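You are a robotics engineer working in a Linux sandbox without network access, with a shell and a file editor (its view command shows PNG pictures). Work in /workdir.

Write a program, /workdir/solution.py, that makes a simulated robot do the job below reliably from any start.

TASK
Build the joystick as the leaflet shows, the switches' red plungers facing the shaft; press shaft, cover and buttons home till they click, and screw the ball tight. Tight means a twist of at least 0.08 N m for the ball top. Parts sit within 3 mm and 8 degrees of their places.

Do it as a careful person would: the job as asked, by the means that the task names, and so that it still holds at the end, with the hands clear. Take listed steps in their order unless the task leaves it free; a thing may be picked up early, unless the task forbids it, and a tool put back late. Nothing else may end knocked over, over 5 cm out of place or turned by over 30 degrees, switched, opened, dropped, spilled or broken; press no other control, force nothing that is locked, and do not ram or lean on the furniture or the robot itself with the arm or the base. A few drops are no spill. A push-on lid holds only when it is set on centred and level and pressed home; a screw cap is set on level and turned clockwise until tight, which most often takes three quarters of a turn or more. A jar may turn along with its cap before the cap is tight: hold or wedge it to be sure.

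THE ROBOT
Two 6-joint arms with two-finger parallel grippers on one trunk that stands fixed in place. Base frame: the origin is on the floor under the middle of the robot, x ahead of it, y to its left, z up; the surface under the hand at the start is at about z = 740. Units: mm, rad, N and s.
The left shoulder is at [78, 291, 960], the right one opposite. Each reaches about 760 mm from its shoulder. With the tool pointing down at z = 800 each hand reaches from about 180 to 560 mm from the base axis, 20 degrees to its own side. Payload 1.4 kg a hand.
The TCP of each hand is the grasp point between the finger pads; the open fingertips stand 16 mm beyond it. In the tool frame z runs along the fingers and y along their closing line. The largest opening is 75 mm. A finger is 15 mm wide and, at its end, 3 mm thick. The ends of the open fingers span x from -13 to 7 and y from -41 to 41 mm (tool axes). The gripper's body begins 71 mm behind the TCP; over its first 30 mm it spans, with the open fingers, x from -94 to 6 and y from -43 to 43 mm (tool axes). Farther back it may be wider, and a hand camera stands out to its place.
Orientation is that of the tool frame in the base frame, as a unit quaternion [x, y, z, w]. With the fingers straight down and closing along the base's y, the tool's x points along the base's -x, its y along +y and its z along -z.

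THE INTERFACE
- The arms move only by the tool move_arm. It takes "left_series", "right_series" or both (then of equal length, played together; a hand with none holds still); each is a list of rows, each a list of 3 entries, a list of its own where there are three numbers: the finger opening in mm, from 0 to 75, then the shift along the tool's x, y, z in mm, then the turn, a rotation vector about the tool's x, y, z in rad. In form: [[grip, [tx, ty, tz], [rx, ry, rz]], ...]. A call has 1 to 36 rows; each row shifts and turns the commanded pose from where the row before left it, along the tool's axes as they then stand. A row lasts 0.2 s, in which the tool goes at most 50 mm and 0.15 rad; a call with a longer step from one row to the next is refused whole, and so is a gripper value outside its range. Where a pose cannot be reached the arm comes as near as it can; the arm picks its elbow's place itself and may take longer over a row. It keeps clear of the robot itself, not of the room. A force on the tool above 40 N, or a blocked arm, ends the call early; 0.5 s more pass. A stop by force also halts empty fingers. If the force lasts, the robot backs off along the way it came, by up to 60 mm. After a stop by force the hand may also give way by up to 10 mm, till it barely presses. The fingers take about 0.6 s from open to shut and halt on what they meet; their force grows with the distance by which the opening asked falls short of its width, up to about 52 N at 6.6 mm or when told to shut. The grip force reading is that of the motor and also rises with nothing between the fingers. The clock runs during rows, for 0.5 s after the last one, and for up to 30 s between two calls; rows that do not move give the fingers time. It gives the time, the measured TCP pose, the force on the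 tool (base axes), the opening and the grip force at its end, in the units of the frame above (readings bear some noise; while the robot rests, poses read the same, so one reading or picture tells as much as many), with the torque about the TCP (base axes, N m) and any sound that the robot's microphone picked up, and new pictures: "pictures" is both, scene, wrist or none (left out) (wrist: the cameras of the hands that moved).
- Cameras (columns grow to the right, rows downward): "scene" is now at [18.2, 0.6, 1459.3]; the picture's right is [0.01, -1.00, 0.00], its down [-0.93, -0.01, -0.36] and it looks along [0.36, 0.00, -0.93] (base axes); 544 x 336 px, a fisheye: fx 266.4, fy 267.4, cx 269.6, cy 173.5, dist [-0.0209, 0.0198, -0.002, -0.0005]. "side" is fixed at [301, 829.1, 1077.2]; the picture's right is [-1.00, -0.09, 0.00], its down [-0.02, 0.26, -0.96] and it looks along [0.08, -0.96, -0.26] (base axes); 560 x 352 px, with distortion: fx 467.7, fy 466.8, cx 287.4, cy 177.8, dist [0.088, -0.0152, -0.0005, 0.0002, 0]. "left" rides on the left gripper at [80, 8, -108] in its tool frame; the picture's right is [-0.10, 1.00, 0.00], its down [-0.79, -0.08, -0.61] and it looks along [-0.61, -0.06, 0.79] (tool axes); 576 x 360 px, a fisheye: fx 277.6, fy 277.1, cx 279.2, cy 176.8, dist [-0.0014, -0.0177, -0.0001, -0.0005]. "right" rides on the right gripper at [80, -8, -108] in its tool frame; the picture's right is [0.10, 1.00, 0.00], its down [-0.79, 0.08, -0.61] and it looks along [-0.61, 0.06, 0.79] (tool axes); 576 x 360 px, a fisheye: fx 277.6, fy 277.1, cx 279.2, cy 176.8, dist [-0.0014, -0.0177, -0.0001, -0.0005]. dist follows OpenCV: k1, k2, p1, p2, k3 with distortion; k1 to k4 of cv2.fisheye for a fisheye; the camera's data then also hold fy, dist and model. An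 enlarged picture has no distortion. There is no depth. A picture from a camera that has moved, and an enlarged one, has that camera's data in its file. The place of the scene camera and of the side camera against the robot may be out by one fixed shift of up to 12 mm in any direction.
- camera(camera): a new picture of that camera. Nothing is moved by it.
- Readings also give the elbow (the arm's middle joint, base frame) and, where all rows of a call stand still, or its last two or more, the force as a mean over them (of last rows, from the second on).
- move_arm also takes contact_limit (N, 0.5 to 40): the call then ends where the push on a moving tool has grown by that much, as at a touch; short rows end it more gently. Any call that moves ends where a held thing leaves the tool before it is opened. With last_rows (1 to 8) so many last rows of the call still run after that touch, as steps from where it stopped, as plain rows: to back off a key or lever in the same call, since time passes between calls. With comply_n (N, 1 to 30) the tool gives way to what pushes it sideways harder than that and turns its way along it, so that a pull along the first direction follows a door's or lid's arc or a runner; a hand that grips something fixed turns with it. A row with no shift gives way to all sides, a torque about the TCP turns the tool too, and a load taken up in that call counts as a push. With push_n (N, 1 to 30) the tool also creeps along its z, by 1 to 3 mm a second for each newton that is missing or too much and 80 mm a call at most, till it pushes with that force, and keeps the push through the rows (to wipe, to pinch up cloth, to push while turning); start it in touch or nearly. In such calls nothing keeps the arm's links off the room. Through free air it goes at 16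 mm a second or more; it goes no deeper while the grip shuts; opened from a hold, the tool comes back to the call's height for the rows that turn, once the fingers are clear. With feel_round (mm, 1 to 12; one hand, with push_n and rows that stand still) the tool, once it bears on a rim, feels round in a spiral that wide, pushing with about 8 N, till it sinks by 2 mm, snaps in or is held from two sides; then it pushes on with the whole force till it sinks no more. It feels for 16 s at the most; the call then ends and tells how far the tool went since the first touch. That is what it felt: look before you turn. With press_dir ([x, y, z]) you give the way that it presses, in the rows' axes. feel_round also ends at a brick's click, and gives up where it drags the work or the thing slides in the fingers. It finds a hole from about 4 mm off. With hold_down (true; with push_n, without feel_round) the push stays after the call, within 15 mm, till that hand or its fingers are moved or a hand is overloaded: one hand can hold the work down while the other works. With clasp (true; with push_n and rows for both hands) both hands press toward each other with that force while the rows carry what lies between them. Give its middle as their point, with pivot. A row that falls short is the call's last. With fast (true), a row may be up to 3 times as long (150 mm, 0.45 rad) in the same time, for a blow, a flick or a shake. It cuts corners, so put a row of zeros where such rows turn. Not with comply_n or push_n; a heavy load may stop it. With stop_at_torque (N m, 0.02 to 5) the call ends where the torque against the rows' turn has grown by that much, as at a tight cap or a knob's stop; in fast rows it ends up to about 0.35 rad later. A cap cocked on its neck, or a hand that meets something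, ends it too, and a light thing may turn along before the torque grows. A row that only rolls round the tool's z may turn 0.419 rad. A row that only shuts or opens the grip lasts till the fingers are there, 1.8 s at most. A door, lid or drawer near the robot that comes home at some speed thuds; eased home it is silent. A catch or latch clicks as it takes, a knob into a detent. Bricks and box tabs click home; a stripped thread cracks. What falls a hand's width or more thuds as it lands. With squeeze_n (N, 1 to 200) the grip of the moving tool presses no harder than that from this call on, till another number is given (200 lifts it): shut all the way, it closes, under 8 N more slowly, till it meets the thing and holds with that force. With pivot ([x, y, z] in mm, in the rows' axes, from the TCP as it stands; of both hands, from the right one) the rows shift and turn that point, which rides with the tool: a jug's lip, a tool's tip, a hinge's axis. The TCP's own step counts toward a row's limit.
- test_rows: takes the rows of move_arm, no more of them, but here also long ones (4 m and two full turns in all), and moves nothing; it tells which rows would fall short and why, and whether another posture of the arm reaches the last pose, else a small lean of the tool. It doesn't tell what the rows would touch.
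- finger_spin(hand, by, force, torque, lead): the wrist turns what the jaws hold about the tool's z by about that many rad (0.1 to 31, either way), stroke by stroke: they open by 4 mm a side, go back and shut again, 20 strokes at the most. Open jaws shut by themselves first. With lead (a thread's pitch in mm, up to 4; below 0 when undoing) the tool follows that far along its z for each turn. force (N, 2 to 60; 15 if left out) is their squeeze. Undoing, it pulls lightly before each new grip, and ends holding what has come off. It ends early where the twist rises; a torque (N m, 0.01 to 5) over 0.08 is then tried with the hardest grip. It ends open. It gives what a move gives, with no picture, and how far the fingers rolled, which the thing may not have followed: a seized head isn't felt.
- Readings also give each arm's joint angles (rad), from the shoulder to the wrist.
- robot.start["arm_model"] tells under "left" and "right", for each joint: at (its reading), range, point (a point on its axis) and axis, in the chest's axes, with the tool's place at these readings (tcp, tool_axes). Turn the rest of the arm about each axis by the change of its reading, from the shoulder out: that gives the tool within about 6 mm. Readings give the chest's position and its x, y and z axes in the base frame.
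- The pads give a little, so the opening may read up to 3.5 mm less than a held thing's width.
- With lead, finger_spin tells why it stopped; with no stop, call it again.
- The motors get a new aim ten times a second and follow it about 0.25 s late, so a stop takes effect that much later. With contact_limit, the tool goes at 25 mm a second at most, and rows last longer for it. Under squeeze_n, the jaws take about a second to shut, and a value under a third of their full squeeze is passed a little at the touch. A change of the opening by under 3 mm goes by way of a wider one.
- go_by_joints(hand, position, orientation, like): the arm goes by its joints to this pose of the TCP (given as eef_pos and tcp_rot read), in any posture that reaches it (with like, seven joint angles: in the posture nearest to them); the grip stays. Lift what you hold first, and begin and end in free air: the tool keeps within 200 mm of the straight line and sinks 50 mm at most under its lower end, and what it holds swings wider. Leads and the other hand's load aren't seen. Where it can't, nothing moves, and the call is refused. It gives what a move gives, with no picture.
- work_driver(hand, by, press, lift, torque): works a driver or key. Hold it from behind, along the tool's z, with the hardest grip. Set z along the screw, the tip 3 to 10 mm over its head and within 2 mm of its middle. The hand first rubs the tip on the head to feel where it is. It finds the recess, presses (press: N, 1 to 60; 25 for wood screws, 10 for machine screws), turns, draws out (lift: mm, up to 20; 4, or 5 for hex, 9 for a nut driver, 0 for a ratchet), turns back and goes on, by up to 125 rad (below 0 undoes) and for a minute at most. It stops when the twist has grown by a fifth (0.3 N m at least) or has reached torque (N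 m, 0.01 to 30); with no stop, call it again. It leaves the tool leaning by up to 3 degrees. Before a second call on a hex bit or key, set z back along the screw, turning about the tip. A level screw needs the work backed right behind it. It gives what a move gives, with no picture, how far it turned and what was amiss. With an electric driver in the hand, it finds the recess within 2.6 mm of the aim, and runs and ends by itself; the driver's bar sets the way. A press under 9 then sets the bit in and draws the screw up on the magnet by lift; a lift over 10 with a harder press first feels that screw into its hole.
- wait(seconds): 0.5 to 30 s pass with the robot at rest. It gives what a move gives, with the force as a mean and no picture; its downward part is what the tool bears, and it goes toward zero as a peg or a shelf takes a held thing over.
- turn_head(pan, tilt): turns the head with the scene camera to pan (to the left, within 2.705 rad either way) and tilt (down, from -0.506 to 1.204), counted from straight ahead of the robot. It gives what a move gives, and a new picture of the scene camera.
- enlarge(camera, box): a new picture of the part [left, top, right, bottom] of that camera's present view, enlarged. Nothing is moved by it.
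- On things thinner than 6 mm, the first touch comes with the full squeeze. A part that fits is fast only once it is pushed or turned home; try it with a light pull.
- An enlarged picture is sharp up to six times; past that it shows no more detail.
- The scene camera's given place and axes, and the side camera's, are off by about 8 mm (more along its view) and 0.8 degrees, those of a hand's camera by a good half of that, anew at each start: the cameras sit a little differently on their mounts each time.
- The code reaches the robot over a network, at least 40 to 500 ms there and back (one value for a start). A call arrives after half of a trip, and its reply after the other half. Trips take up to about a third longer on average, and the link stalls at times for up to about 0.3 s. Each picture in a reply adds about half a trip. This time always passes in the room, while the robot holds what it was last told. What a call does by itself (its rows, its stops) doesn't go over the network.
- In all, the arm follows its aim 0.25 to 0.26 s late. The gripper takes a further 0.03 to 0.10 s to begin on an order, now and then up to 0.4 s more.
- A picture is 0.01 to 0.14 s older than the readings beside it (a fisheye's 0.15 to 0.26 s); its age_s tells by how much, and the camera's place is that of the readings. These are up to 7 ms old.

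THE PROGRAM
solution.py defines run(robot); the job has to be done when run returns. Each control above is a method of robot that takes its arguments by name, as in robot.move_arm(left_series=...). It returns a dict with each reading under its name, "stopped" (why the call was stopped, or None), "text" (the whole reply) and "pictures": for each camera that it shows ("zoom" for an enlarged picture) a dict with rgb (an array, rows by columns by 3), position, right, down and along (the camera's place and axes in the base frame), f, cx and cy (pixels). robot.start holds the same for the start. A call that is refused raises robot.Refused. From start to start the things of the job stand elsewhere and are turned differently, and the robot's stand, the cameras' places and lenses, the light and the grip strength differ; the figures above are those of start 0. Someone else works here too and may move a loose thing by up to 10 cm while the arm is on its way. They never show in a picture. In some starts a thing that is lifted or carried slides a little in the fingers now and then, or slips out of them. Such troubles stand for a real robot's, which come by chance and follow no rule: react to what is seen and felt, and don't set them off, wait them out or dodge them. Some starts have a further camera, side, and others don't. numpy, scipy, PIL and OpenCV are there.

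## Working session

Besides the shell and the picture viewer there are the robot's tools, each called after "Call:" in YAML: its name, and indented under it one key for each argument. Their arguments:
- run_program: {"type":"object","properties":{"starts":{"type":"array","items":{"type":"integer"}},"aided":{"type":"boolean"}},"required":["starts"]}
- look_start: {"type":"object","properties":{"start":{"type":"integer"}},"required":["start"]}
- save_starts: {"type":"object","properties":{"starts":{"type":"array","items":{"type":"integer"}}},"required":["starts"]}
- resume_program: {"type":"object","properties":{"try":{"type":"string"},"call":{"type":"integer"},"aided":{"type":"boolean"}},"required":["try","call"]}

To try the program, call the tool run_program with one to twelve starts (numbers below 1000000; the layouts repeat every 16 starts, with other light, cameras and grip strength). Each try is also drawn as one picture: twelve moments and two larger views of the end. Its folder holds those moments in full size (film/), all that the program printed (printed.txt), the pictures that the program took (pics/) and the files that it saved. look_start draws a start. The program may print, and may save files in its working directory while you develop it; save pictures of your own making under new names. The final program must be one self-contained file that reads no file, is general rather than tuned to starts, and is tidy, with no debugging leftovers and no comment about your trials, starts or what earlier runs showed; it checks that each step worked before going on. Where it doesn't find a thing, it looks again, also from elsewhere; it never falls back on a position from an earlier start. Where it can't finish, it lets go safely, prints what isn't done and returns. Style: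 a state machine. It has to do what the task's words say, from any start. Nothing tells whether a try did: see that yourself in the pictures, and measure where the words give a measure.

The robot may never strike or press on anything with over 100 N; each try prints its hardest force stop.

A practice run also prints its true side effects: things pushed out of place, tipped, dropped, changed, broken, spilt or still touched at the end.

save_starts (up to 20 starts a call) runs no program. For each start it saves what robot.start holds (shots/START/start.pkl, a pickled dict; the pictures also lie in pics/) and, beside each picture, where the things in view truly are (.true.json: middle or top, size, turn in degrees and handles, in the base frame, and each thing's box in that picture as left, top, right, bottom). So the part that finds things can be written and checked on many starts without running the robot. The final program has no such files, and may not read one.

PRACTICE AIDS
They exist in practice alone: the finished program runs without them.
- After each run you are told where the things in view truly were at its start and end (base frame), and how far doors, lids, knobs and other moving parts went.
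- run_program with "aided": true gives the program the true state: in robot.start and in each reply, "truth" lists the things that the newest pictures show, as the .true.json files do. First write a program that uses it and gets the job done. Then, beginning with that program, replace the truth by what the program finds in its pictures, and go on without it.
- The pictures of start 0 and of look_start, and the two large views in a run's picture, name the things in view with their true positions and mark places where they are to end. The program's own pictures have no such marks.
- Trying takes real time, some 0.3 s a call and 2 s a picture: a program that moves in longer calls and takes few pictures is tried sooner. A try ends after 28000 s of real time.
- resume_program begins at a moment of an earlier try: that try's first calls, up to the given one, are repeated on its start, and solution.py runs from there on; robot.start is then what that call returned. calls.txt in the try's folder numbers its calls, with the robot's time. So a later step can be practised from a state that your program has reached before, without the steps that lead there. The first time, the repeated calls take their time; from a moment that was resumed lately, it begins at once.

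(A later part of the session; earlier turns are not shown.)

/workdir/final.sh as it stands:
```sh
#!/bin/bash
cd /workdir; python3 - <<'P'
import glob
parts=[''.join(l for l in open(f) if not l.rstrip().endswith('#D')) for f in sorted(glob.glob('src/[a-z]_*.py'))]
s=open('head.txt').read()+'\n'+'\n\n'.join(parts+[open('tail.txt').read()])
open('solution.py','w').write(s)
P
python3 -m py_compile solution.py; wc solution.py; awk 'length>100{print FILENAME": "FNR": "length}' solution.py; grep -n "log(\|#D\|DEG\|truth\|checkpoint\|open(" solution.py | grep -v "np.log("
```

```bash
cd /workdir && ./final.sh && cp solution.py final_v4.py && rm -rf src_v10 && cp -r src src_v10 && python3 -m pyflakes solution.py 2>/dev/null; diff final_v3.py final_v4.py
```

```text
  2758  14646 125546 solution.py
diff: final_v4.py: No such file or directory
```

```bash
cd /workdir; cp solution.py final_v4.py; rm -rf src_v10; cp -r src src_v10; diff final_v3.py final_v4.py
```

```text
1505a1506
>     cost += 0.02 * np.clip(330 - grid[:, 0], 0, None)
1684,1688c1685,1692
<     def joints(self, tool):
<         q = self.world.readings(self.hand, tool)
<         if not q[2] > JOINT_LOW[2] - 0.01:
<             raise Trouble("a pose is out of reach")
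<         return q
---
>     def joints(self, tool, short=0):
>         """The joint angles of a pose; at full stretch the tool may stay so many mm short of it."""
>         inward = (swivel_point(self.side) - tool[:3, 3]) * [1, 1, 0]
>         for back in range(short + 1):
>             q = self.world.readings(self.hand, shifted(tool, back * inward / norm(inward)))
>             if q[2] > JOINT_LOW[2] - 0.01:
>                 return q
>         raise Trouble("a pose is out of reach")
1770c1774,1776
<         return np.array([self.joints(nudged(start, step * (k + 1) / count)) for k in range(count)])
---
>         short = 18 if step[2] > 0 else 1
>         return np.array([self.joints(nudged(start, step * (k + 1) / count), short)
>                          for k in range(count)])
1880a1887,1893
>     def sight_of(self, thing, tool):
>         """The share of a thing's edges that the camera sees past the load from this pose."""
>         camera, points = tool @ self.mount, apply(thing.pose, thing.shape.points)
>         x, y, z = apply(inverse(camera), points).T
>         covered = hidden(points, camera[:3, 3], placed(self.load.shape.solids, tool @ self.held))
>         return np.mean(~covered & (np.abs(x) < z) & (np.abs(y) < 0.7 * z))
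> 
2006c2019
<         world, picture = self.world, view.picture
---
>         world, picture, load = self.world, view.picture, self.world.arms[view.camera].load
2009c2022
<         if world.arms[view.camera].load and len(shown) < 30:
---
>         if load and len(shown) < 30:
2014c2027
<         if fit.score < least + 0.15:
---
>         if fit.score < least + 0.15 and not (load and load.kind is COVER and len(shown) < 220):
2483c2496
<         """The cover will hide the base, so look at that from a little to one side."""
---
>         """The cover will hide the base, so look at that from the side where most of it shows."""
2487,2488c2500,2503
<                   for turn, far in ((0, 55), (0.8, 60), (-0.8, 60), (1.6, 65), (-1.6, 65))]
<         arm.travel(next(filter(arm.reaches, asides), over))
---
>                   for far, turn in product((55, 85, 110), (0, 0.7, -0.7, 1.4, -1.4, 2.1, -2.1))]
>         asides = sorted(filter(arm.reaches, asides), key=lambda tool: (
>             0.2 * near_body(tool) - min(arm.sight_of(self.base, tool), 0.35)))
>         arm.travel(next((tool for tool in asides if not arm.confinement(tool)), over))
```

Call:
run_program:
  starts: [300,319,301,299,293,294,291,292,304,305,302,295]

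```text
start 300: the program ran to its end; ended at 1495 s after 802 calls; force stops 0; side effects: none; picture: runs/057_start300/film.png
truly, at the start (base frame, mm): joystick base middle [587.0, 123.0, 756.0], turned 83.0 degrees; micro switch middle [427.0, 67.0, 745.0], turned 79.0 degrees; micro switch middle [471.0, 194.0, 745.0], turned -52.0 degrees; micro switch middle [380.0, 126.0, 745.0], turned -3.0 degrees; micro switch middle [511.0, -20.0, 745.0], turned -136.0 degrees; actuator ring middle [468.0, 135.0, 746.0], turned -129.0 degrees; dust sleeve middle [443.0, -127.0, 756.0], turned -105.0 degrees; steel shaft middle [670.0, 2.0, 791.0], turned -98.0 degrees; joystick cover middle [483.0, 341.0, 764.0], turned -64.0 degrees; fire button middle [373.0, 9.0, 754.0], turned 142.0 degrees; fire button middle [479.0, 39.0, 754.0], turned -73.0 degrees; ball top middle [606.0, 257.0, 757.0], turned 141.0 degrees; address label middle [613.0, 485.0, 815.0], turned -90.0 degrees; parts holder middle [666.0, -25.0, 748.0], turned -98.0 degrees
truly, at the end (base frame, mm): joystick base middle [577.0, 139.0, 756.0], turned 139.0 degrees; micro switch middle [550.0, 112.0, 769.0], turned 139.0 degrees; micro switch middle [584.0, 143.0, 769.0], turned -41.0 degrees; micro switch middle [552.0, 144.0, 769.0], turned 49.0 degrees; micro switch middle [582.0, 110.0, 769.0], turned -131.0 degrees; actuator ring middle [566.0, 127.0, 770.0], turned -66.0 degrees; dust sleeve middle [566.0, 127.0, 817.0], turned -27.0 degrees; steel shaft middle [567.0, 127.0, 797.0], turned -41.0 degrees; joystick cover middle [577.0, 139.0, 777.0], turned 139.0 degrees; fire button middle [589.0, 187.0, 783.0], turned 10.0 degrees; fire button middle [623.0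, 158.0, 783.0], turned 139.0 degrees; ball top middle [567.0, 127.0, 851.0], turned 143.0 degrees; brown mailer right front ear middle [397.0, 673.0, 741.0], turned to -0.0 degrees (shut 90.0, open 0.0); brown mailer right inner wall middle [474.0, 606.0, 741.0], turned to 0.0 degrees (shut 90.0, open 0.0); brown mailer right wall top middle [474.0, 635.0, 741.0], turned to 0.0 degrees (shut 90.0, open 0.0); brown mailer right outer wall middle [474.0, 665.0, 741.0], turned to -0.0 degrees (shut 90.0, open 0.0)
truly, parts that move: brown mailer right front ear turns from 90 (shut) to 0 (open) degrees: -0 at the start, -0 to -0 on the way, -0 at the end; brown mailer right inner wall turns from 90 (shut) to 0 (open) degrees: 0 at the start, 0 to 0 on the way, 0 at the end; brown mailer right wall top turns from 90 (shut) to 0 (open) degrees: 0 at the start, 0 to 0 on the way, 0 at the end; brown mailer right outer wall turns from 90 (shut) to 0 (open) degrees: -0 at the start, -0 to -0 on the way, -0 at the end
Trouble in insert: a pose is out of reach
Trouble in align: the base is not where it was
The joystick is built.

start 319: the program ran to its end; ended at 1171 s after 624 calls; force stops 0; side effects: none; picture: runs/057_start319/film.png
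truly, at the start (base frame, mm): joystick base middle [379.0, -34.0, 756.0], turned -87.0 degrees; micro switch middle [379.0, -148.0, 745.0], turned -103.0 degrees; micro switch middle [486.0, -71.0, 745.0], turned 65.0 degrees; micro switch middle [317.0, -137.0, 745.0], turned 104.0 degrees; micro switch middle [324.0, -198.0, 745.0], turned -12.0 degrees; actuator ring middle [219.0, -4.0, 746.0], turned 117.0 degrees; dust sleeve middle [216.0, -61.0, 756.0], turned -10.0 degrees; steel shaft middle [457.0, -161.0, 791.0], turned -85.0 degrees; joystick cover middle [359.0, 104.0, 764.0], turned -74.0 degrees; fire button middle [299.0, -276.0, 754.0], turned -172.0 degrees; fire button middle [330.0, 283.0, 754.0], turned -43.0 degrees; ball top middle [488.0, 96.0, 757.0], turned 54.0 degrees; parts holder middle [459.0, -188.0, 748.0], turned -85.0 degrees; address label middle [463.0, 335.0, 815.0], turned -90.0 degrees; leaflet middle [666.0, 12.0, 873.0], turned -85.0 degrees; label feeder middle [507.0, 335.0, 777.0], turned -90.0 degrees
truly, at the end (base frame, mm): joystick base middle [376.0, -30.0, 756.0], turned -93.0 degrees; micro switch middle [388.0, -54.0, 769.0], turned 177.0 degrees; micro switch middle [397.0, -9.0, 769.0], turned -4.0 degrees; micro switch middle [370.0, -27.0, 769.0], turned 87.0 degrees; micro switch middle [415.0, -35.0, 769.0], turned -93.0 degrees; actuator ring middle [393.0, -31.0, 770.0], turned 82.0 degrees; dust sleeve middle [392.0, -32.0, 817.0], turned -44.0 degrees; steel shaft middle [392.0, -31.0, 797.0], turned -2.0 degrees; joystick cover middle [376.0, -30.0, 777.0], turned -93.0 degrees; fire button middle [331.0, -50.0, 783.0], turned -146.0 degrees; fire button middle [334.0, -6.0, 783.0], turned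 -18.0 degrees; ball top middle [392.0, -31.0, 851.0], turned -17.0 degrees; brown mailer right front ear middle [247.0, 523.0, 741.0], turned to -0.0 degrees (shut 90.0, open 0.0); brown mailer right inner wall middle [324.0, 456.0, 741.0], turned to 0.0 degrees (shut 90.0, open 0.0); brown mailer right wall top middle [324.0, 485.0, 741.0], turned to 0.0 degrees (shut 90.0, open 0.0); brown mailer right outer wall middle [324.0, 515.0, 741.0], turned to -0.0 degrees (shut 90.0, open 0.0)
truly, parts that move: brown mailer right front ear turns from 90 (shut) to 0 (open) degrees: -0 at the start, -0 to -0 on the way, -0 at the end; brown mailer right inner wall turns from 90 (shut) to 0 (open) degrees: 0 at the start, 0 to 0 on the way, 0 at the end; brown mailer right wall top turns from 90 (shut) to 0 (open) degrees: 0 at the start, 0 to 0 on the way, 0 at the end; brown mailer right outer wall turns from 90 (shut) to 0 (open) degrees: -0 at the start, -0 to -0 on the way, -0 at the end
The joystick is built.

start 301: the program ran to its end; ended at 1155 s after 660 calls; force stops 0; side effects: none; picture: runs/057_start301/film.png
truly, at the start (base frame, mm): joystick base middle [409.0, -49.0, 756.0], turned -90.0 degrees; micro switch middle [548.0, -267.0, 745.0], turned -133.0 degrees; micro switch middle [385.0, -163.0, 745.0], turned 138.0 degrees; micro switch middle [303.0, 166.0, 745.0], turned -70.0 degrees; micro switch middle [512.0, 20.0, 745.0], turned 149.0 degrees; actuator ring middle [421.0, -309.0, 746.0], turned -77.0 degrees; dust sleeve middle [341.0, 52.0, 756.0], turned 167.0 degrees; steel shaft middle [475.0, -147.0, 791.0], turned -82.0 degrees; joystick cover middle [481.0, 123.0, 764.0], turned -180.0 degrees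; fire button middle [305.0, -148.0, 754.0], turned 129.0 degrees; fire button middle [291.0, -50.0, 754.0], turned -82.0 degrees; ball top middle [539.0, -43.0, 757.0], turned 173.0 degrees; parts holder middle [478.0, -174.0, 748.0], turned -82.0 degrees; address label middle [513.0, 285.0, 815.0], turned -90.0 degrees; label feeder middle [557.0, 285.0, 777.0], turned -90.0 degrees; brown mailer right inner wall middle [374.0, 406.0, 741.0], turned to 0.0 degrees (shut 90.0, open 0.0)
truly, at the end (base frame, mm): joystick base middle [398.0, -41.0, 756.0], turned -95.0 degrees; micro switch middle [437.0, -48.0, 769.0], turned -95.0 degrees; micro switch middle [392.0, -38.0, 769.0], turned 84.0 degrees; micro switch middle [409.0, -65.0, 769.0], turned 175.0 degrees; micro switch middle [419.0, -20.0, 769.0], turned -5.0 degrees; actuator ring middle [414.0, -43.0, 770.0], turned 7.0 degrees; dust sleeve middle [414.0, -43.0, 817.0], turned 146.0 degrees; steel shaft middle [414.0, -43.0, 797.0], turned -94.0 degrees; joystick cover middle [398.0, -41.0, 777.0], turned -96.0 degrees; fire button middle [353.0, -59.0, 783.0], turned 123.0 degrees; fire button middle [357.0, -15.0, 783.0], turned -133.0 degrees; ball top middle [414.0, -43.0, 851.0], turned -162.0 degrees; brown mailer right front ear middle [297.0, 473.0, 741.0], turned to -0.0 degrees (shut 90.0, open 0.0); brown mailer right wall top middle [374.0, 435.0, 741.0], turned to 0.0 degrees (shut 90.0, open 0.0); brown mailer right inner wall middle [374.0, 406.0, 741.0], turned to 0.0 degrees (shut 90.0, open 0.0); brown mailer right outer wall middle [374.0, 465.0, 741.0], turned to -0.0 degrees (shut 90.0, open 0.0)
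truly, parts that move: brown mailer right inner wall turns from 90 (shut) to 0 (open) degrees: 0 at the start, 0 to 0 on the way, 0 at the end; brown mailer right front ear turns from 90 (shut) to 0 (open) degrees: -0 at the start, -0 to -0 on the way, -0 at the end; brown mailer right wall top turns from 90 (shut) to 0 (open) degrees: 0 at the start, 0 to 0 on the way, 0 at the end; brown mailer right outer wall turns from 90 (shut) to 0 (open) degrees: -0 at the start, -0 to -0 on the way, -0 at the end
Trouble in fetch: the cover is not where it was
The joystick is built.

start 299: the program ran to its end; ended at 1256 s after 726 calls; force stops 0; side effects: none; picture: runs/057_start299/film.png
truly, at the start (base frame, mm): joystick base middle [516.0, 20.0, 756.0], turned -93.0 degrees; micro switch middle [370.0, -37.0, 745.0], turned -141.0 degrees; micro switch middle [388.0, 50.0, 745.0], turned 163.0 degrees; micro switch middle [574.0, -122.0, 745.0], turned 102.0 degrees; micro switch middle [297.0, 173.0, 745.0], turned 110.0 degrees; actuator ring middle [410.0, -136.0, 746.0], turned -15.0 degrees; dust sleeve middle [325.0, -157.0, 756.0], turned 30.0 degrees; steel shaft middle [479.0, -109.0, 791.0], turned -97.0 degrees; joystick cover middle [424.0, 240.0, 764.0], turned 108.0 degrees; fire button middle [502.0, 139.0, 754.0], turned 117.0 degrees; fire button middle [267.0, 273.0, 754.0], turned 68.0 degrees; ball top middle [578.0, -179.0, 757.0], turned -163.0 degrees; parts holder middle [476.0, -136.0, 748.0], turned -97.0 degrees; address label middle [513.0, 385.0, 815.0], turned -90.0 degrees; label feeder middle [557.0, 385.0, 777.0], turned -90.0 degrees; brown mailer right inner wall middle [374.0, 506.0, 741.0],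 turned to 0.0 degrees (shut 90.0, open 0.0)
truly, at the end (base frame, mm): joystick base middle [518.0, 24.0, 756.0], turned -99.0 degrees; micro switch middle [556.0, 15.0, 769.0], turned -99.0 degrees; micro switch middle [527.0, 0.0, 769.0], turned 171.0 degrees; micro switch middle [541.0, 43.0, 769.0], turned -9.0 degrees; micro switch middle [512.0, 29.0, 769.0], turned 81.0 degrees; actuator ring middle [534.0, 22.0, 770.0], turned -9.0 degrees; dust sleeve middle [534.0, 22.0, 817.0], turned 51.0 degrees; steel shaft middle [534.0, 22.0, 797.0], turned -99.0 degrees; joystick cover middle [518.0, 24.0, 777.0], turned -99.0 degrees; fire button middle [478.0, 53.0, 783.0], turned 92.0 degrees; fire button middle [471.0, 10.0, 783.0], turned -61.0 degrees; ball top middle [534.0, 22.0, 851.0], turned -127.0 degrees; brown mailer right front ear middle [297.0, 573.0, 741.0], turned to -0.0 degrees (shut 90.0, open 0.0); brown mailer right inner wall middle [374.0, 506.0, 741.0], turned to 0.0 degrees (shut 90.0, open 0.0); brown mailer right wall top middle [374.0, 535.0, 741.0], turned to 0.0 degrees (shut 90.0, open 0.0); brown mailer right outer wall middle [374.0, 565.0, 741.0], turned to -0.0 degrees (shut 90.0, open 0.0)
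truly, parts that move: brown mailer right inner wall turns from 90 (shut) to 0 (open) degrees: 0 at the start, 0 to 0 on the way, 0 at the end; brown mailer right front ear turns from 90 (shut) to 0 (open) degrees: -0 at the start, -0 to -0 on the way, -0 at the end; brown mailer right wall top turns from 90 (shut) to 0 (open) degrees: 0 at the start, 0 to 0 on the way, 0 at the end; brown mailer right outer wall turns from 90 (shut) to 0 (open) degrees: -0 at the start, -0 to -0 on the way, -0 at the end
Trouble in fetch: the button is not where it was
The joystick is built.

start 293: the program ran to its end; ended at 1013 s after 663 calls; force stops 0; side effects: none; picture: runs/057_start293/film.png
truly, at the start (base frame, mm): joystick base middle [354.0, -82.0, 756.0], turned -90.0 degrees; micro switch middle [242.0, -109.0, 745.0], turned -54.0 degrees; micro switch middle [488.0, -127.0, 745.0], turned -92.0 degrees; micro switch middle [479.0, -50.0, 745.0], turned 124.0 degrees; micro switch middle [245.0, -307.0, 745.0], turned -126.0 degrees; actuator ring middle [238.0, -224.0, 746.0], turned 55.0 degrees; dust sleeve middle [321.0, -314.0, 756.0], turned 18.0 degrees; steel shaft middle [432.0, -186.0, 791.0], turned -87.0 degrees; joystick cover middle [434.0, 70.0, 764.0], turned -123.0 degrees; fire button middle [301.0, 63.0, 754.0], turned -62.0 degrees; fire button middle [245.0, 46.0, 754.0], turned -40.0 degrees; ball top middle [366.0, -212.0, 757.0], turned -29.0 degrees; parts holder middle [434.0, -213.0, 748.0], turned -87.0 degrees; address label middle [463.0, 285.0, 815.0], turned -90.0 degrees; label feeder middle [507.0, 285.0, 777.0], turned -90.0 degrees; brown mailer right inner wall middle [324.0, 406.0, 741.0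], turned to 0.0 degrees (shut 90.0, open 0.0)
truly, at the end (base frame, mm): joystick base middle [353.0, -79.0, 756.0], turned -100.0 degrees; micro switch middle [347.0, -75.0, 769.0], turned 80.0 degrees; micro switch middle [391.0, -88.0, 769.0], turned -100.0 degrees; micro switch middle [376.0, -60.0, 769.0], turned -10.0 degrees; micro switch middle [363.0, -103.0, 769.0], turned 170.0 degrees; actuator ring middle [369.0, -82.0, 770.0], turned 30.0 degrees; dust sleeve middle [369.0, -82.0, 817.0], turned 39.0 degrees; steel shaft middle [369.0, -82.0, 797.0], turned -101.0 degrees; joystick cover middle [353.0, -79.0, 777.0], turned -100.0 degrees; fire button middle [314.0, -50.0, 783.0], turned -162.0 degrees; fire button middle [306.0, -93.0, 783.0], turned -79.0 degrees; ball top middle [369.0, -82.0, 851.0], turned 7.0 degrees; brown mailer right front ear middle [247.0, 473.0, 741.0], turned to -0.0 degrees (shut 90.0, open 0.0); brown mailer right wall top middle [324.0, 435.0, 741.0], turned to 0.0 degrees (shut 90.0, open 0.0); brown mailer right inner wall middle [324.0, 406.0, 741.0], turned to 0.0 degrees (shut 90.0, open 0.0); brown mailer right outer wall middle [324.0, 465.0, 741.0], turned to -0.0 degrees (shut 90.0, open 0.0)
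truly, parts that move: brown mailer right inner wall turns from 90 (shut) to 0 (open) degrees: 0 at the start, 0 to 0 on the way, 0 at the end; brown mailer right front ear turns from 90 (shut) to 0 (open) degrees: -0 at the start, -0 to -0 on the way, -0 at the end; brown mailer right wall top turns from 90 (shut) to 0 (open) degrees: 0 at the start, 0 to 0 on the way, 0 at the end; brown mailer right outer wall turns from 90 (shut) to 0 (open) degrees: -0 at the start, -0 to -0 on the way, -0 at the end
The joystick is built.

start 294: the program ran to its end; ended at 1035 s after 608 calls; force stops 0; side effects: none; picture: runs/057_start294/film.png
truly, at the start (base frame, mm): joystick base middle [431.0, -20.0, 756.0], turned -90.0 degrees; micro switch middle [289.0, -136.0, 745.0], turned 0.0 degrees; micro switch middle [447.0, -104.0, 745.0], turned -115.0 degrees; micro switch middle [278.0, -26.0, 745.0], turned 73.0 degrees; micro switch middle [323.0, -247.0, 745.0], turned 172.0 degrees; actuator ring middle [354.0, -188.0, 746.0], turned -7.0 degrees; dust sleeve middle [567.0, -278.0, 756.0], turned 57.0 degrees; steel shaft middle [554.0, -156.0, 791.0], turned -77.0 degrees; joystick cover middle [517.0, 131.0, 764.0], turned -1.0 degrees; fire button middle [370.0, 105.0, 754.0], turned 106.0 degrees; fire button middle [274.0, 149.0, 754.0], turned 106.0 degrees; ball top middle [565.0, -31.0, 757.0], turned -20.0 degrees; parts holder middle [560.0, -183.0, 748.0], turned -77.0 degrees; address label middle [513.0, 335.0, 815.0], turned -90.0 degrees; label feeder middle [557.0, 335.0, 777.0], turned -90.0 degrees; leaflet middle [740.0, 8.0, 873.0], turned -89.0 degrees
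truly, at the end (base frame, mm): joystick base middle [435.0, -5.0, 756.0], turned -94.0 degrees; micro switch middle [429.0, -2.0, 769.0], turned 86.0 degrees; micro switch middle [474.0, -11.0, 769.0], turned -94.0 degrees; micro switch middle [456.0, 16.0, 769.0], turned -4.0 degrees; micro switch middle [447.0, -29.0, 769.0], turned 176.0 degrees; actuator ring middle [451.0, -6.0, 770.0], turned -86.0 degrees; dust sleeve middle [451.0, -6.0, 817.0], turned -63.0 degrees; steel shaft middle [451.0, -6.0, 797.0], turned 85.0 degrees; joystick cover middle [435.0, -5.0, 777.0], turned -93.0 degrees; fire button middle [393.0, 19.0, 783.0], turned 43.0 degrees; fire button middle [390.0, -25.0, 783.0], turned -16.0 degrees; ball top middle [451.0, -6.0, 851.0], turned 7.0 degrees; brown mailer right front ear middle [297.0, 523.0, 741.0], turned to -0.0 degrees (shut 90.0, open 0.0); brown mailer right inner wall middle [374.0, 456.0, 741.0], turned to 0.0 degrees (shut 90.0, open 0.0); brown mailer right wall top middle [374.0, 485.0, 741.0], turned to 0.0 degrees (shut 90.0, open 0.0); brown mailer right outer wall middle [374.0, 515.0, 741.0], turned to -0.0 degrees (shut 90.0, open 0.0)
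truly, parts that move: brown mailer right front ear turns from 90 (shut) to 0 (open) degrees: -0 at the start, -0 to -0 on the way, -0 at the end; brown mailer right inner wall turns from 90 (shut) to 0 (open) degrees: 0 at the start, 0 to 0 on the way, 0 at the end; brown mailer right wall top turns from 90 (shut) to 0 (open) degrees: 0 at the start, 0 to 0 on the way, 0 at the end; brown mailer right outer wall turns from 90 (shut) to 0 (open) degrees: -0 at the start, -0 to -0 on the way, -0 at the end
The joystick is built.

start 291: the program ran to its end; ended at 1368 s after 709 calls; force stops 0; side effects: none; picture: runs/057_start291/film.png
truly, at the start (base frame, mm): joystick base middle [459.0, 32.0, 756.0], turned -81.0 degrees; micro switch middle [375.0, -60.0, 745.0], turned 85.0 degrees; micro switch middle [618.0, -111.0, 745.0], turned -78.0 degrees; micro switch middle [454.0, -98.0, 745.0], turned -8.0 degrees; micro switch middle [650.0, 65.0, 745.0], turned 89.0 degrees; actuator ring middle [341.0, 228.0, 746.0], turned 111.0 degrees; dust sleeve middle [357.0, -165.0, 756.0], turned -116.0 degrees; steel shaft middle [524.0, -140.0, 791.0], turned -57.0 degrees; joystick cover middle [454.0, 223.0, 764.0], turned 12.0 degrees; fire button middle [311.0, -103.0, 754.0], turned 35.0 degrees; fire button middle [306.0, 86.0, 754.0], turned 74.0 degrees; ball top middle [601.0, -3.0, 757.0], turned -149.0 degrees; parts holder middle [539.0, -162.0, 748.0], turned -57.0 degrees; address label middle [563.0, 385.0, 815.0], turned -90.0 degrees; label feeder middle [607.0, 385.0, 777.0], turned -90.0 degrees
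truly, at the end (base frame, mm): joystick base middle [490.0, 106.0, 756.0], turned -91.0 degrees; micro switch middle [483.0, 109.0, 769.0], turned 90.0 degrees; micro switch middle [528.0, 103.0, 769.0], turned -91.0 degrees; micro switch middle [502.0, 84.0, 769.0], turned 179.0 degrees; micro switch middle [509.0, 129.0, 769.0], turned -1.0 degrees; actuator ring middle [505.0, 106.0, 770.0], turned -25.0 degrees; dust sleeve middle [505.0, 106.0, 817.0], turned -91.0 degrees; steel shaft middle [506.0, 106.0, 797.0], turned 0.0 degrees; joystick cover middle [490.0, 106.0, 777.0], turned -91.0 degrees; fire button middle [446.0, 129.0, 783.0], turned 154.0 degrees; fire button middle [445.0, 85.0, 783.0], turned -1.0 degrees; ball top middle [506.0, 106.0, 851.0], turned 102.0 degrees; brown mailer right front ear middle [347.0, 573.0, 741.0], turned to -0.0 degrees (shut 90.0, open 0.0); brown mailer right inner wall middle [424.0, 506.0, 741.0], turned to 0.0 degrees (shut 90.0, open 0.0); brown mailer right wall top middle [424.0, 535.0, 741.0], turned to 0.0 degrees (shut 90.0, open 0.0); brown mailer right outer wall middle [424.0, 565.0, 741.0], turned to -0.0 degrees (shut 90.0, open 0.0)
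truly, parts that move: brown mailer right front ear turns from 90 (shut) to 0 (open) degrees: -0 at the start, -0 to -0 on the way, -0 at the end; brown mailer right inner wall turns from 90 (shut) to 0 (open) degrees: 0 at the start, 0 to 0 on the way, 0 at the end; brown mailer right wall top turns from 90 (shut) to 0 (open) degrees: 0 at the start, 0 to 0 on the way, 0 at the end; brown mailer right outer wall turns from 90 (shut) to 0 (open) degrees: -0 at the start, -0 to -0 on the way, -0 at the end
Trouble in carry: the base is not where it was
Trouble in set_down: stopped (left hand): the held thing left the tool; the commanded pose is now the measured one
Trouble in peer: stopped in row 8 (left hand): the held thing left the tool; the commanded pose is now the measured one
The joystick is built.

start 292: the program ran to its end; ended at 1181 s after 663 calls; force stops 0; side effects: none; picture: runs/057_start292/film.png
truly, at the start (base frame, mm): joystick base middle [486.0, -50.0, 756.0], turned 88.0 degrees; micro switch middle [383.0, -155.0, 745.0], turned 88.0 degrees; micro switch middle [283.0, -279.0, 745.0], turned 158.0 degrees; micro switch middle [546.0, 59.0, 745.0], turned 8.0 degrees; micro switch middle [301.0, -136.0, 745.0], turned 167.0 degrees; actuator ring middle [348.0, 2.0, 746.0], turned -52.0 degrees; dust sleeve middle [428.0, -226.0, 756.0], turned 88.0 degrees; steel shaft middle [505.0, -171.0, 791.0], turned -102.0 degrees; joystick cover middle [452.0, 144.0, 764.0], turned -87.0 degrees; fire button middle [367.0, -60.0, 754.0], turned -123.0 degrees; fire button middle [353.0, 191.0, 754.0], turned -94.0 degrees; ball top middle [291.0, 90.0, 757.0], turned 48.0 degrees; parts holder middle [499.0, -198.0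, 748.0], turned -102.0 degrees; address label middle [513.0, 335.0, 815.0], turned -90.0 degrees; label feeder middle [557.0, 335.0, 777.0], turned -90.0 degrees; brown mailer right inner wall middle [374.0, 456.0, 741.0], turned to 0.0 degrees (shut 90.0, open 0.0)
truly, at the end (base frame, mm): joystick base middle [483.0, -47.0, 756.0], turned 87.0 degrees; micro switch middle [471.0, -23.0, 769.0], turned -3.0 degrees; micro switch middle [445.0, -42.0, 769.0], turned 87.0 degrees; micro switch middle [463.0, -69.0, 769.0], turned 177.0 degrees; micro switch middle [490.0, -50.0, 769.0], turned -93.0 degrees; actuator ring middle [467.0, -46.0, 770.0], turned 36.0 degrees; dust sleeve middle [467.0, -46.0, 817.0], turned -153.0 degrees; steel shaft middle [467.0, -46.0, 797.0], turned -91.0 degrees; joystick cover middle [483.0, -47.0, 777.0], turned 87.0 degrees; fire button middle [528.0, -27.0, 783.0], turned -140.0 degrees; fire button middle [526.0, -71.0, 783.0], turned -142.0 degrees; ball top middle [467.0, -46.0, 851.0], turned 46.0 degrees; brown mailer right front ear middle [297.0, 523.0, 741.0], turned to -0.0 degrees (shut 90.0, open 0.0); brown mailer right inner wall middle [374.0, 456.0, 741.0], turned to 0.0 degrees (shut 90.0, open 0.0); brown mailer right wall top middle [374.0, 485.0, 741.0], turned to 0.0 degrees (shut 90.0, open 0.0); brown mailer right outer wall middle [374.0, 515.0, 741.0], turned to -0.0 degrees (shut 90.0, open 0.0)
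truly, parts that move: brown mailer right inner wall turns from 90 (shut) to 0 (open) degrees: 0 at the start, 0 to 0 on the way, 0 at the end; brown mailer right front ear turns from 90 (shut) to 0 (open) degrees: -0 at the start, -0 to -0 on the way, -0 at the end; brown mailer right wall top turns from 90 (shut) to 0 (open) degrees: 0 at the start, 0 to 0 on the way, 0 at the end; brown mailer right outer wall turns from 90 (shut) to 0 (open) degrees: -0 at the start, -0 to -0 on the way, -0 at the end
The joystick is built.

start 304: the program ran to its end; ended at 1212 s after 726 calls; force stops 0; side effects: none; picture: runs/057_start304/film.png
truly, at the start (base frame, mm): joystick base middle [356.0, 22.0, 756.0], turned -113.0 degrees; micro switch middle [246.0, -57.0, 745.0], turned 68.0 degrees; micro switch middle [225.0, -131.0, 745.0], turned 61.0 degrees; micro switch middle [498.0, 88.0, 745.0], turned 84.0 degrees; micro switch middle [212.0, 12.0, 745.0], turned -93.0 degrees; actuator ring middle [476.0, -25.0, 746.0], turned -29.0 degrees; dust sleeve middle [334.0, -97.0, 756.0], turned -6.0 degrees; steel shaft middle [411.0, -91.0, 791.0], turned -89.0 degrees; joystick cover middle [430.0, 205.0, 764.0], turned 142.0 degrees; fire button middle [231.0, 74.0, 754.0], turned -118.0 degrees; fire button middle [248.0, 221.0, 754.0], turned -172.0 degrees; ball top middle [296.0, -184.0, 757.0], turned 57.0 degrees; parts holder middle [412.0, -118.0, 748.0], turned -89.0 degrees; address label middle [463.0, 385.0, 815.0], turned -90.0 degrees; label feeder middle [507.0, 385.0, 777.0], turned -90.0 degrees; leaflet middle [657.0, 70.0, 873.0], turned -96.0 degrees
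truly, at the end (base frame, mm): joystick base middle [350.0, 21.0, 756.0], turned -123.0 degrees; micro switch middle [346.0, 27.0, 769.0], turned 57.0 degrees; micro switch middle [382.0, -2.0, 769.0], turned -123.0 degrees; micro switch middle [349.0, -5.0, 769.0], turned 147.0 degrees; micro switch middle [379.0, 30.0, 769.0], turned -33.0 degrees; actuator ring middle [364.0, 13.0, 770.0], turned 149.0 degrees; dust sleeve middle [364.0, 12.0, 817.0], turned 82.0 degrees; steel shaft middle [364.0, 12.0, 797.0], turned -33.0 degrees; joystick cover middle [350.0, 21.0, 777.0], turned -123.0 degrees; fire button middle [325.0, 63.0, 783.0], turned -105.0 degrees; fire button middle [301.0, 26.0, 783.0], turned 171.0 degrees; ball top middle [364.0, 12.0, 851.0], turned 10.0 degrees; brown mailer right inner wall middle [324.0, 506.0, 741.0], turned to 0.0 degrees (shut 90.0, open 0.0); brown mailer right wall top middle [324.0, 535.0, 741.0], turned to 0.0 degrees (shut 90.0, open 0.0); brown mailer right front ear middle [247.0, 573.0, 741.0], turned to -0.0 degrees (shut 90.0, open 0.0); brown mailer right outer wall middle [324.0, 565.0, 741.0], turned to -0.0 degrees (shut 90.0, open 0.0)
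truly, parts that move: brown mailer right inner wall turns from 90 (shut) to 0 (open) degrees: 0 at the start, 0 to 0 on the way, 0 at the end; brown mailer right wall top turns from 90 (shut) to 0 (open) degrees: 0 at the start, 0 to 0 on the way, 0 at the end; brown mailer right front ear turns from 90 (shut) to 0 (open) degrees: -0 at the start, -0 to -0 on the way, -0 at the end; brown mailer right outer wall turns from 90 (shut) to 0 (open) degrees: -0 at the start, -0 to -0 on the way, -0 at the end
The joystick is built.

start 305: the program ran to its end; ended at 1218 s after 829 calls; force stops 0; side effects: none; picture: runs/057_start305/film.png
truly, at the start (base frame, mm): joystick base middle [365.0, 106.0, 756.0], turned 95.0 degrees; micro switch middle [481.0, 120.0, 745.0], turned -99.0 degrees; micro switch middle [277.0, -183.0, 745.0], turned 161.0 degrees; micro switch middle [224.0, 42.0, 745.0], turned 11.0 degrees; micro switch middle [421.0, -17.0, 745.0], turned -95.0 degrees; actuator ring middle [358.0, -162.0, 746.0], turned -29.0 degrees; dust sleeve middle [475.0, -61.0, 756.0], turned -105.0 degrees; steel shaft middle [367.0, -1.0, 791.0], turned -94.0 degrees; joystick cover middle [499.0, 247.0, 764.0], turned -6.0 degrees; fire button middle [234.0, 172.0, 754.0], turned 147.0 degrees; fire button middle [247.0, 238.0, 754.0], turned -52.0 degrees; ball top middle [292.0, 5.0, 757.0], turned 34.0 degrees; parts holder middle [365.0, -28.0, 748.0], turned -94.0 degrees; address label middle [463.0, 435.0, 815.0], turned -90.0 degrees; label feeder middle [507.0, 435.0, 777.0], turned -90.0 degrees; brown mailer right inner wall middle [324.0, 556.0, 741.0], turned to 0.0 degrees (shut 90.0, open 0.0)
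truly, at the end (base frame, mm): joystick base middle [363.0, 106.0, 756.0], turned 96.0 degrees; micro switch middle [369.0, 104.0, 769.0], turned -84.0 degrees; micro switch middle [324.0, 105.0, 769.0], turned 96.0 degrees; micro switch middle [346.0, 81.0, 769.0], turned -174.0 degrees; micro switch middle [347.0, 127.0, 769.0], turned 6.0 degrees; actuator ring middle [347.0, 105.0, 770.0], turned 97.0 degrees; dust sleeve middle [347.0, 105.0, 817.0], turned -83.0 degrees; steel shaft middle [347.0, 104.0, 797.0], turned 8.0 degrees; joystick cover middle [363.0, 106.0, 777.0], turned 96.0 degrees; fire button middle [409.0, 89.0, 783.0], turned 63.0 degrees; fire button middle [404.0, 133.0, 783.0], turned -32.0 degrees; ball top middle [347.0, 104.0, 851.0], turned 85.0 degrees; brown mailer right inner wall middle [324.0, 556.0, 741.0], turned to 0.0 degrees (shut 90.0, open 0.0); address label middle [463.0, 435.0, 815.0], turned -90.0 degrees; brown mailer right wall top middle [324.0, 585.0, 741.0], turned to 0.0 degrees (shut 90.0, open 0.0); brown mailer right front ear middle [247.0, 623.0, 741.0], turned to -0.0 degrees (shut 90.0, open 0.0)
truly, parts that move: brown mailer right inner wall turns from 90 (shut) to 0 (open) degrees: 0 at the start, 0 to 0 on the way, 0 at the end; brown mailer right wall top turns from 90 (shut) to 0 (open) degrees: 0 at the start, 0 to 0 on the way, 0 at the end; brown mailer right front ear turns from 90 (shut) to 0 (open) degrees: -0 at the start, -0 to -0 on the way, -0 at the end
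Trouble in fetch: the arm fell short
The joystick is built.

start 302: the program ran to its end; ended at 1106 s after 707 calls; force stops 0; side effects: none; picture: runs/057_start302/film.png
truly, at the start (base frame, mm): joystick base middle [351.0, -59.0, 756.0], turned -2.0 degrees; micro switch middle [232.0, -16.0, 745.0], turned 99.0 degrees; micro switch middle [249.0, -185.0, 745.0], turned -93.0 degrees; micro switch middle [488.0, -149.0, 745.0], turned 30.0 degrees; micro switch middle [229.0, 47.0, 745.0], turned -122.0 degrees; actuator ring middle [431.0, -156.0, 746.0], turned -113.0 degrees; dust sleeve middle [386.0, 272.0, 756.0], turned -147.0 degrees; steel shaft middle [442.0, -31.0, 791.0], turned -87.0 degrees; joystick cover middle [467.0, 144.0, 764.0], turned 65.0 degrees; fire button middle [286.0, 126.0, 754.0], turned 59.0 degrees; fire button middle [293.0, 358.0, 754.0], turned 101.0 degrees; ball top middle [530.0, -49.0, 757.0], turned -104.0 degrees; parts holder middle [443.0, -58.0, 748.0], turned -87.0 degrees; address label middle [463.0, 435.0, 815.0], turned -90.0 degrees; label feeder middle [507.0, 435.0, 777.0], turned -90.0 degrees; leaflet middle [695.0, 101.0, 873.0], turned -98.0 degrees
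truly, at the end (base frame, mm): joystick base middle [343.0, -54.0, 756.0], turned -8.0 degrees; micro switch middle [351.0, -17.0, 769.0], turned -8.0 degrees; micro switch middle [367.0, -45.0, 769.0], turned -98.0 degrees; micro switch middle [339.0, -61.0, 769.0], turned 172.0 degrees; micro switch middle [322.0, -33.0, 769.0], turned 82.0 degrees; actuator ring middle [345.0, -39.0, 770.0], turned -88.0 degrees; dust sleeve middle [345.0, -39.0, 817.0], turned -123.0 degrees; steel shaft middle [345.0, -38.0, 797.0], turned 171.0 degrees; joystick cover middle [343.0, -54.0, 777.0], turned -8.0 degrees; fire button middle [359.0, -101.0, 783.0], turned 127.0 degrees; fire button middle [315.0, -95.0, 783.0], turned -68.0 degrees; ball top middle [345.0, -38.0, 851.0], turned -65.0 degrees; address label middle [463.0, 435.0, 815.0], turned -90.0 degrees; brown mailer right inner wall middle [324.0, 556.0, 741.0], turned to 0.0 degrees (shut 90.0, open 0.0); brown mailer right wall top middle [324.0, 585.0, 741.0], turned to 0.0 degrees (shut 90.0, open 0.0); brown mailer right front ear middle [247.0, 623.0, 741.0], turned to -0.0 degrees (shut 90.0, open 0.0)
truly, parts that move: brown mailer right inner wall turns from 90 (shut) to 0 (open) degrees: 0 at the start, 0 to 0 on the way, 0 at the end; brown mailer right wall top turns from 90 (shut) to 0 (open) degrees: 0 at the start, 0 to 0 on the way, 0 at the end; brown mailer right front ear turns from 90 (shut) to 0 (open) degrees: -0 at the start, -0 to -0 on the way, -0 at the end
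The joystick is built.

start 295: the program ran to its end; ended at 1287 s after 632 calls; force stops 0; side effects: none; picture: runs/057_start295/film.png
truly, at the start (base frame, mm): joystick base middle [454.0, 36.0, 756.0], turned -92.0 degrees; micro switch middle [583.0, -10.0, 745.0], turned -131.0 degrees; micro switch middle [325.0, -8.0, 745.0], turned -25.0 degrees; micro switch middle [467.0, -217.0, 745.0], turned -125.0 degrees; micro switch middle [373.0, -181.0, 745.0], turned 24.0 degrees; actuator ring middle [380.0, 177.0, 746.0], turned -121.0 degrees; dust sleeve middle [342.0, -67.0, 756.0], turned -47.0 degrees; steel shaft middle [548.0, -89.0, 791.0], turned -121.0 degrees; joystick cover middle [501.0, 220.0, 764.0], turned -34.0 degrees; fire button middle [303.0, 126.0, 754.0], turned 140.0 degrees; fire button middle [342.0, 244.0, 754.0], turned -61.0 degrees; ball top middle [629.0, -163.0, 757.0], turned -177.0 degrees; address label middle [563.0, 385.0, 815.0], turned -90.0 degrees; parts holder middle [535.0, -112.0, 748.0], turned -121.0 degrees; label feeder middle [607.0, 385.0, 777.0], turned -90.0 degrees; brown mailer right inner wall middle [424.0, 506.0, 741.0], turned to 0.0 degrees (shut 90.0, open 0.0)
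truly, at the end (base frame, mm): joystick base middle [456.0, 43.0, 756.0], turned -100.0 degrees; micro switch middle [478.0, 63.0, 769.0], turned -10.0 degrees; micro switch middle [449.0, 48.0, 769.0], turned 80.0 degrees; micro switch middle [464.0, 19.0, 769.0], turned 170.0 degrees; micro switch middle [493.0, 34.0, 769.0], turned -100.0 degrees; actuator ring middle [471.0, 41.0, 770.0], turned 141.0 degrees; dust sleeve middle [471.0, 41.0, 817.0], turned -68.0 degrees; steel shaft middle [471.0, 41.0, 797.0], turned -102.0 degrees; joystick cover middle [456.0, 43.0, 777.0], turned -100.0 degrees; fire button middle [416.0, 73.0, 783.0], turned 134.0 degrees; fire button middle [408.0, 29.0, 783.0], turned -157.0 degrees; ball top middle [471.0, 41.0, 851.0], turned -123.0 degrees; brown mailer right front ear middle [347.0, 573.0, 741.0], turned to -0.0 degrees (shut 90.0, open 0.0); brown mailer right inner wall middle [424.0, 506.0, 741.0], turned to 0.0 degrees (shut 90.0, open 0.0); brown mailer right wall top middle [424.0, 535.0, 741.0], turned to 0.0 degrees (shut 90.0, open 0.0); brown mailer right outer wall middle [424.0, 565.0, 741.0], turned to -0.0 degrees (shut 90.0, open 0.0)
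truly, parts that move: brown mailer right inner wall turns from 90 (shut) to 0 (open) degrees: 0 at the start, 0 to 0 on the way, 0 at the end; brown mailer right front ear turns from 90 (shut) to 0 (open) degrees: -0 at the start, -0 to -0 on the way, -0 at the end; brown mailer right wall top turns from 90 (shut) to 0 (open) degrees: 0 at the start, 0 to 0 on the way, 0 at the end; brown mailer right outer wall turns from 90 (shut) to 0 (open) degrees: -0 at the start, -0 to -0 on the way, -0 at the end
The joystick is built.
```

View /workdir/runs/057_start300/film.png

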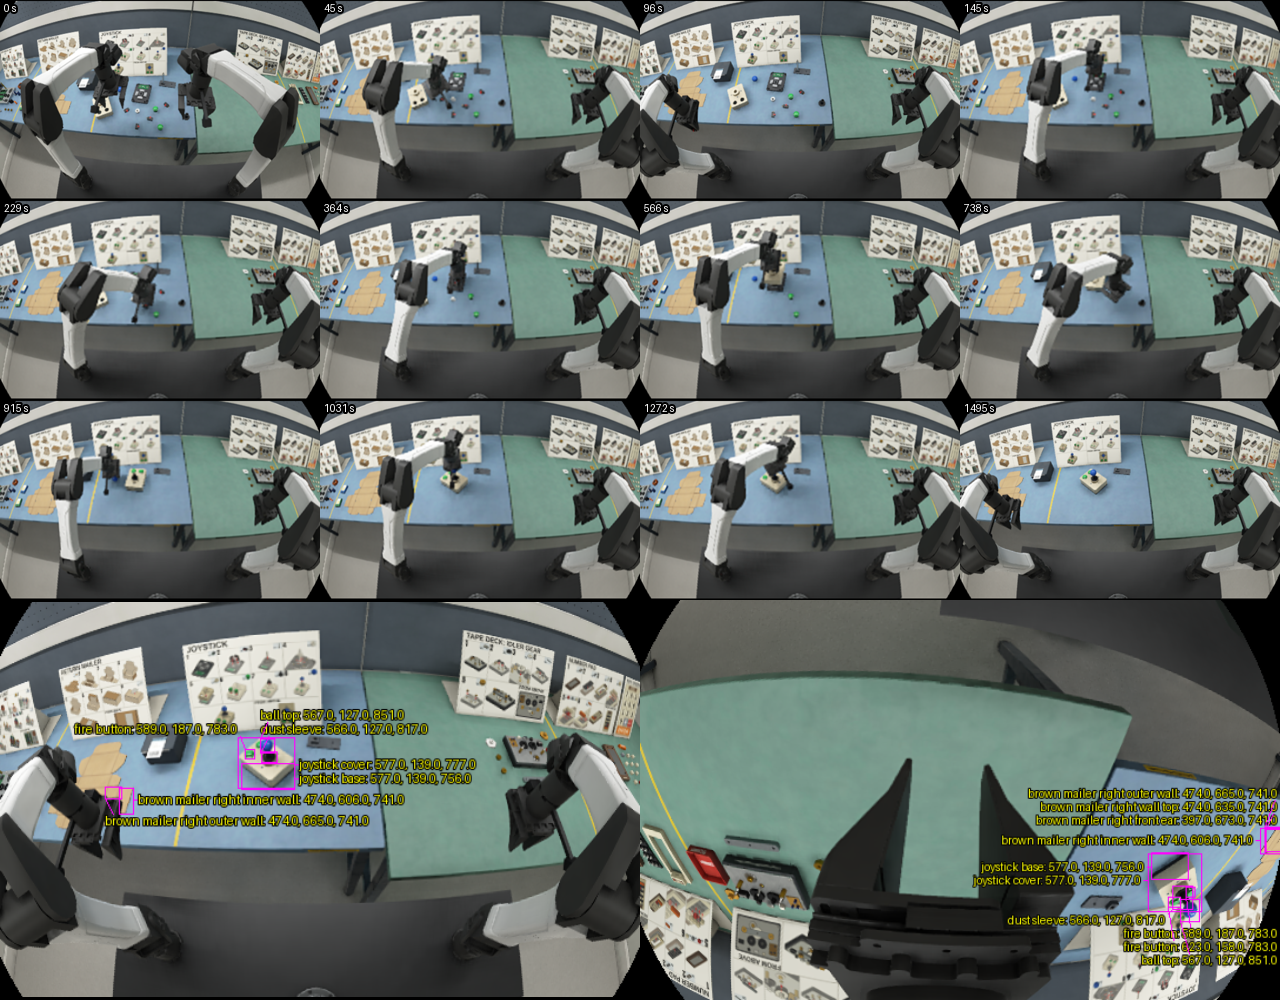

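View /workdir/runs/057_start291/film.png

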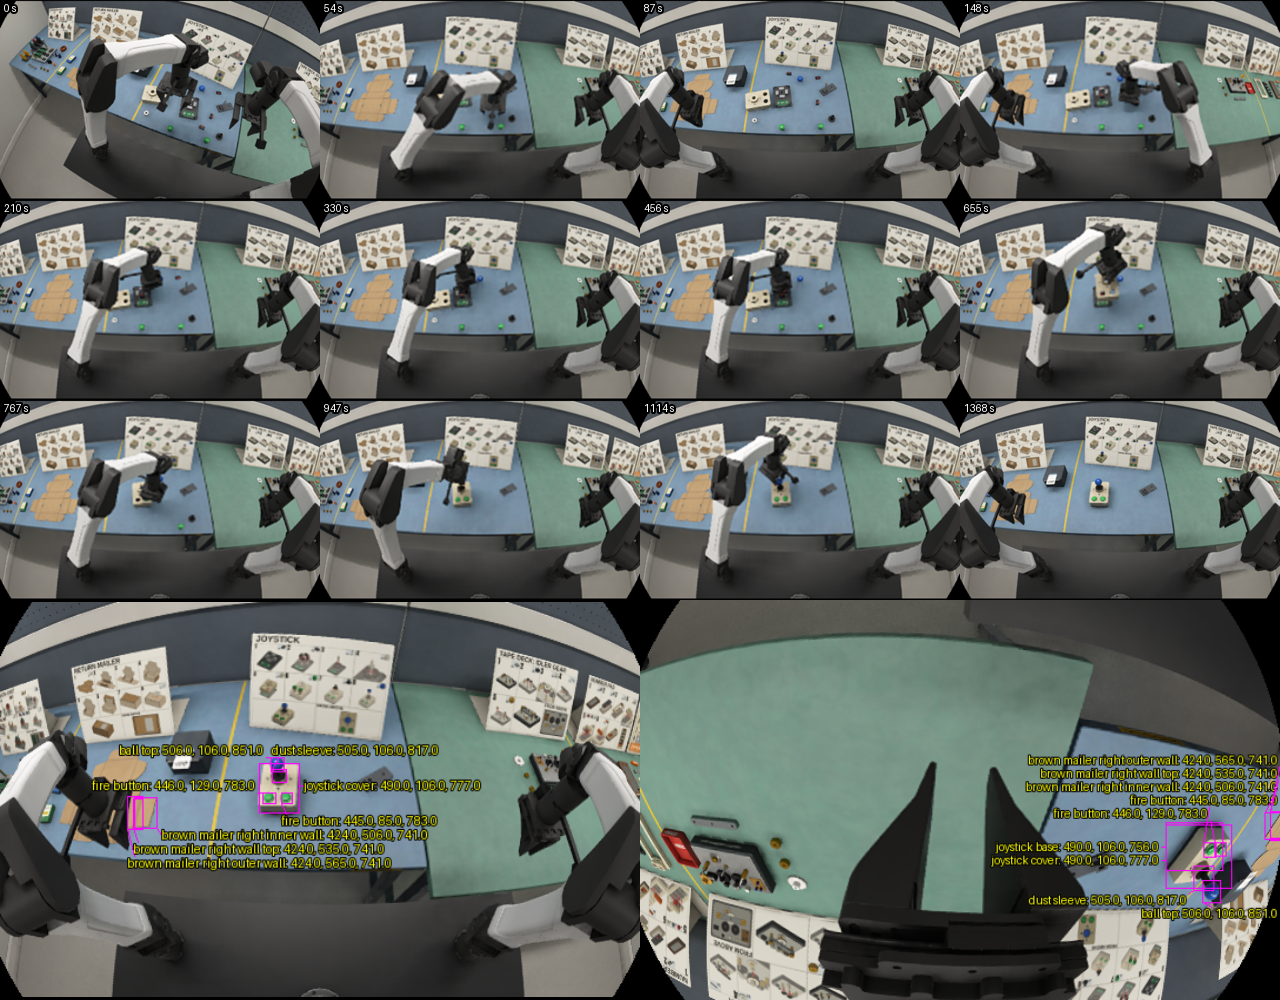

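```bash
cd /workdir; cmp solution.py final_v4.py; ls runs/057_start300 | head; ls runs/057_start300/pics | wc -l; tail -12 runs/057_start300/calls.txt | cut -c1-260; grep -n "turn_head" runs/057_start300/calls.txt | cut -c1-100;  grep -n "turn_head\|left the tool" runs/057_start291/calls.txt | cut -c1-160
```

```text
calls.txt
film
film.png
pics
printed.txt
solution.py
302
791 1473.5 s move_arm
792 1474.7 s move_arm
793 1475.9 s move_arm
794 1477.1 s move_arm
795 1478.0 s move_arm
796 1479.0 s move_arm
797 1480.6 s move_arm
798 1483.7 s move_arm
799 1484.0 s enlarge
800 1493.2 s move_arm
801 1494.1 s go_by_joints
802 1495.1 s move_arm
11:11 12.1 s turn_head
57:57 95.6 s turn_head
525:525 978.5 s turn_head
11:11 13.1 s turn_head
54:54 86.7 s turn_head
201:201 370.5 s turn_head
326:326 618.2 s turn_head
```

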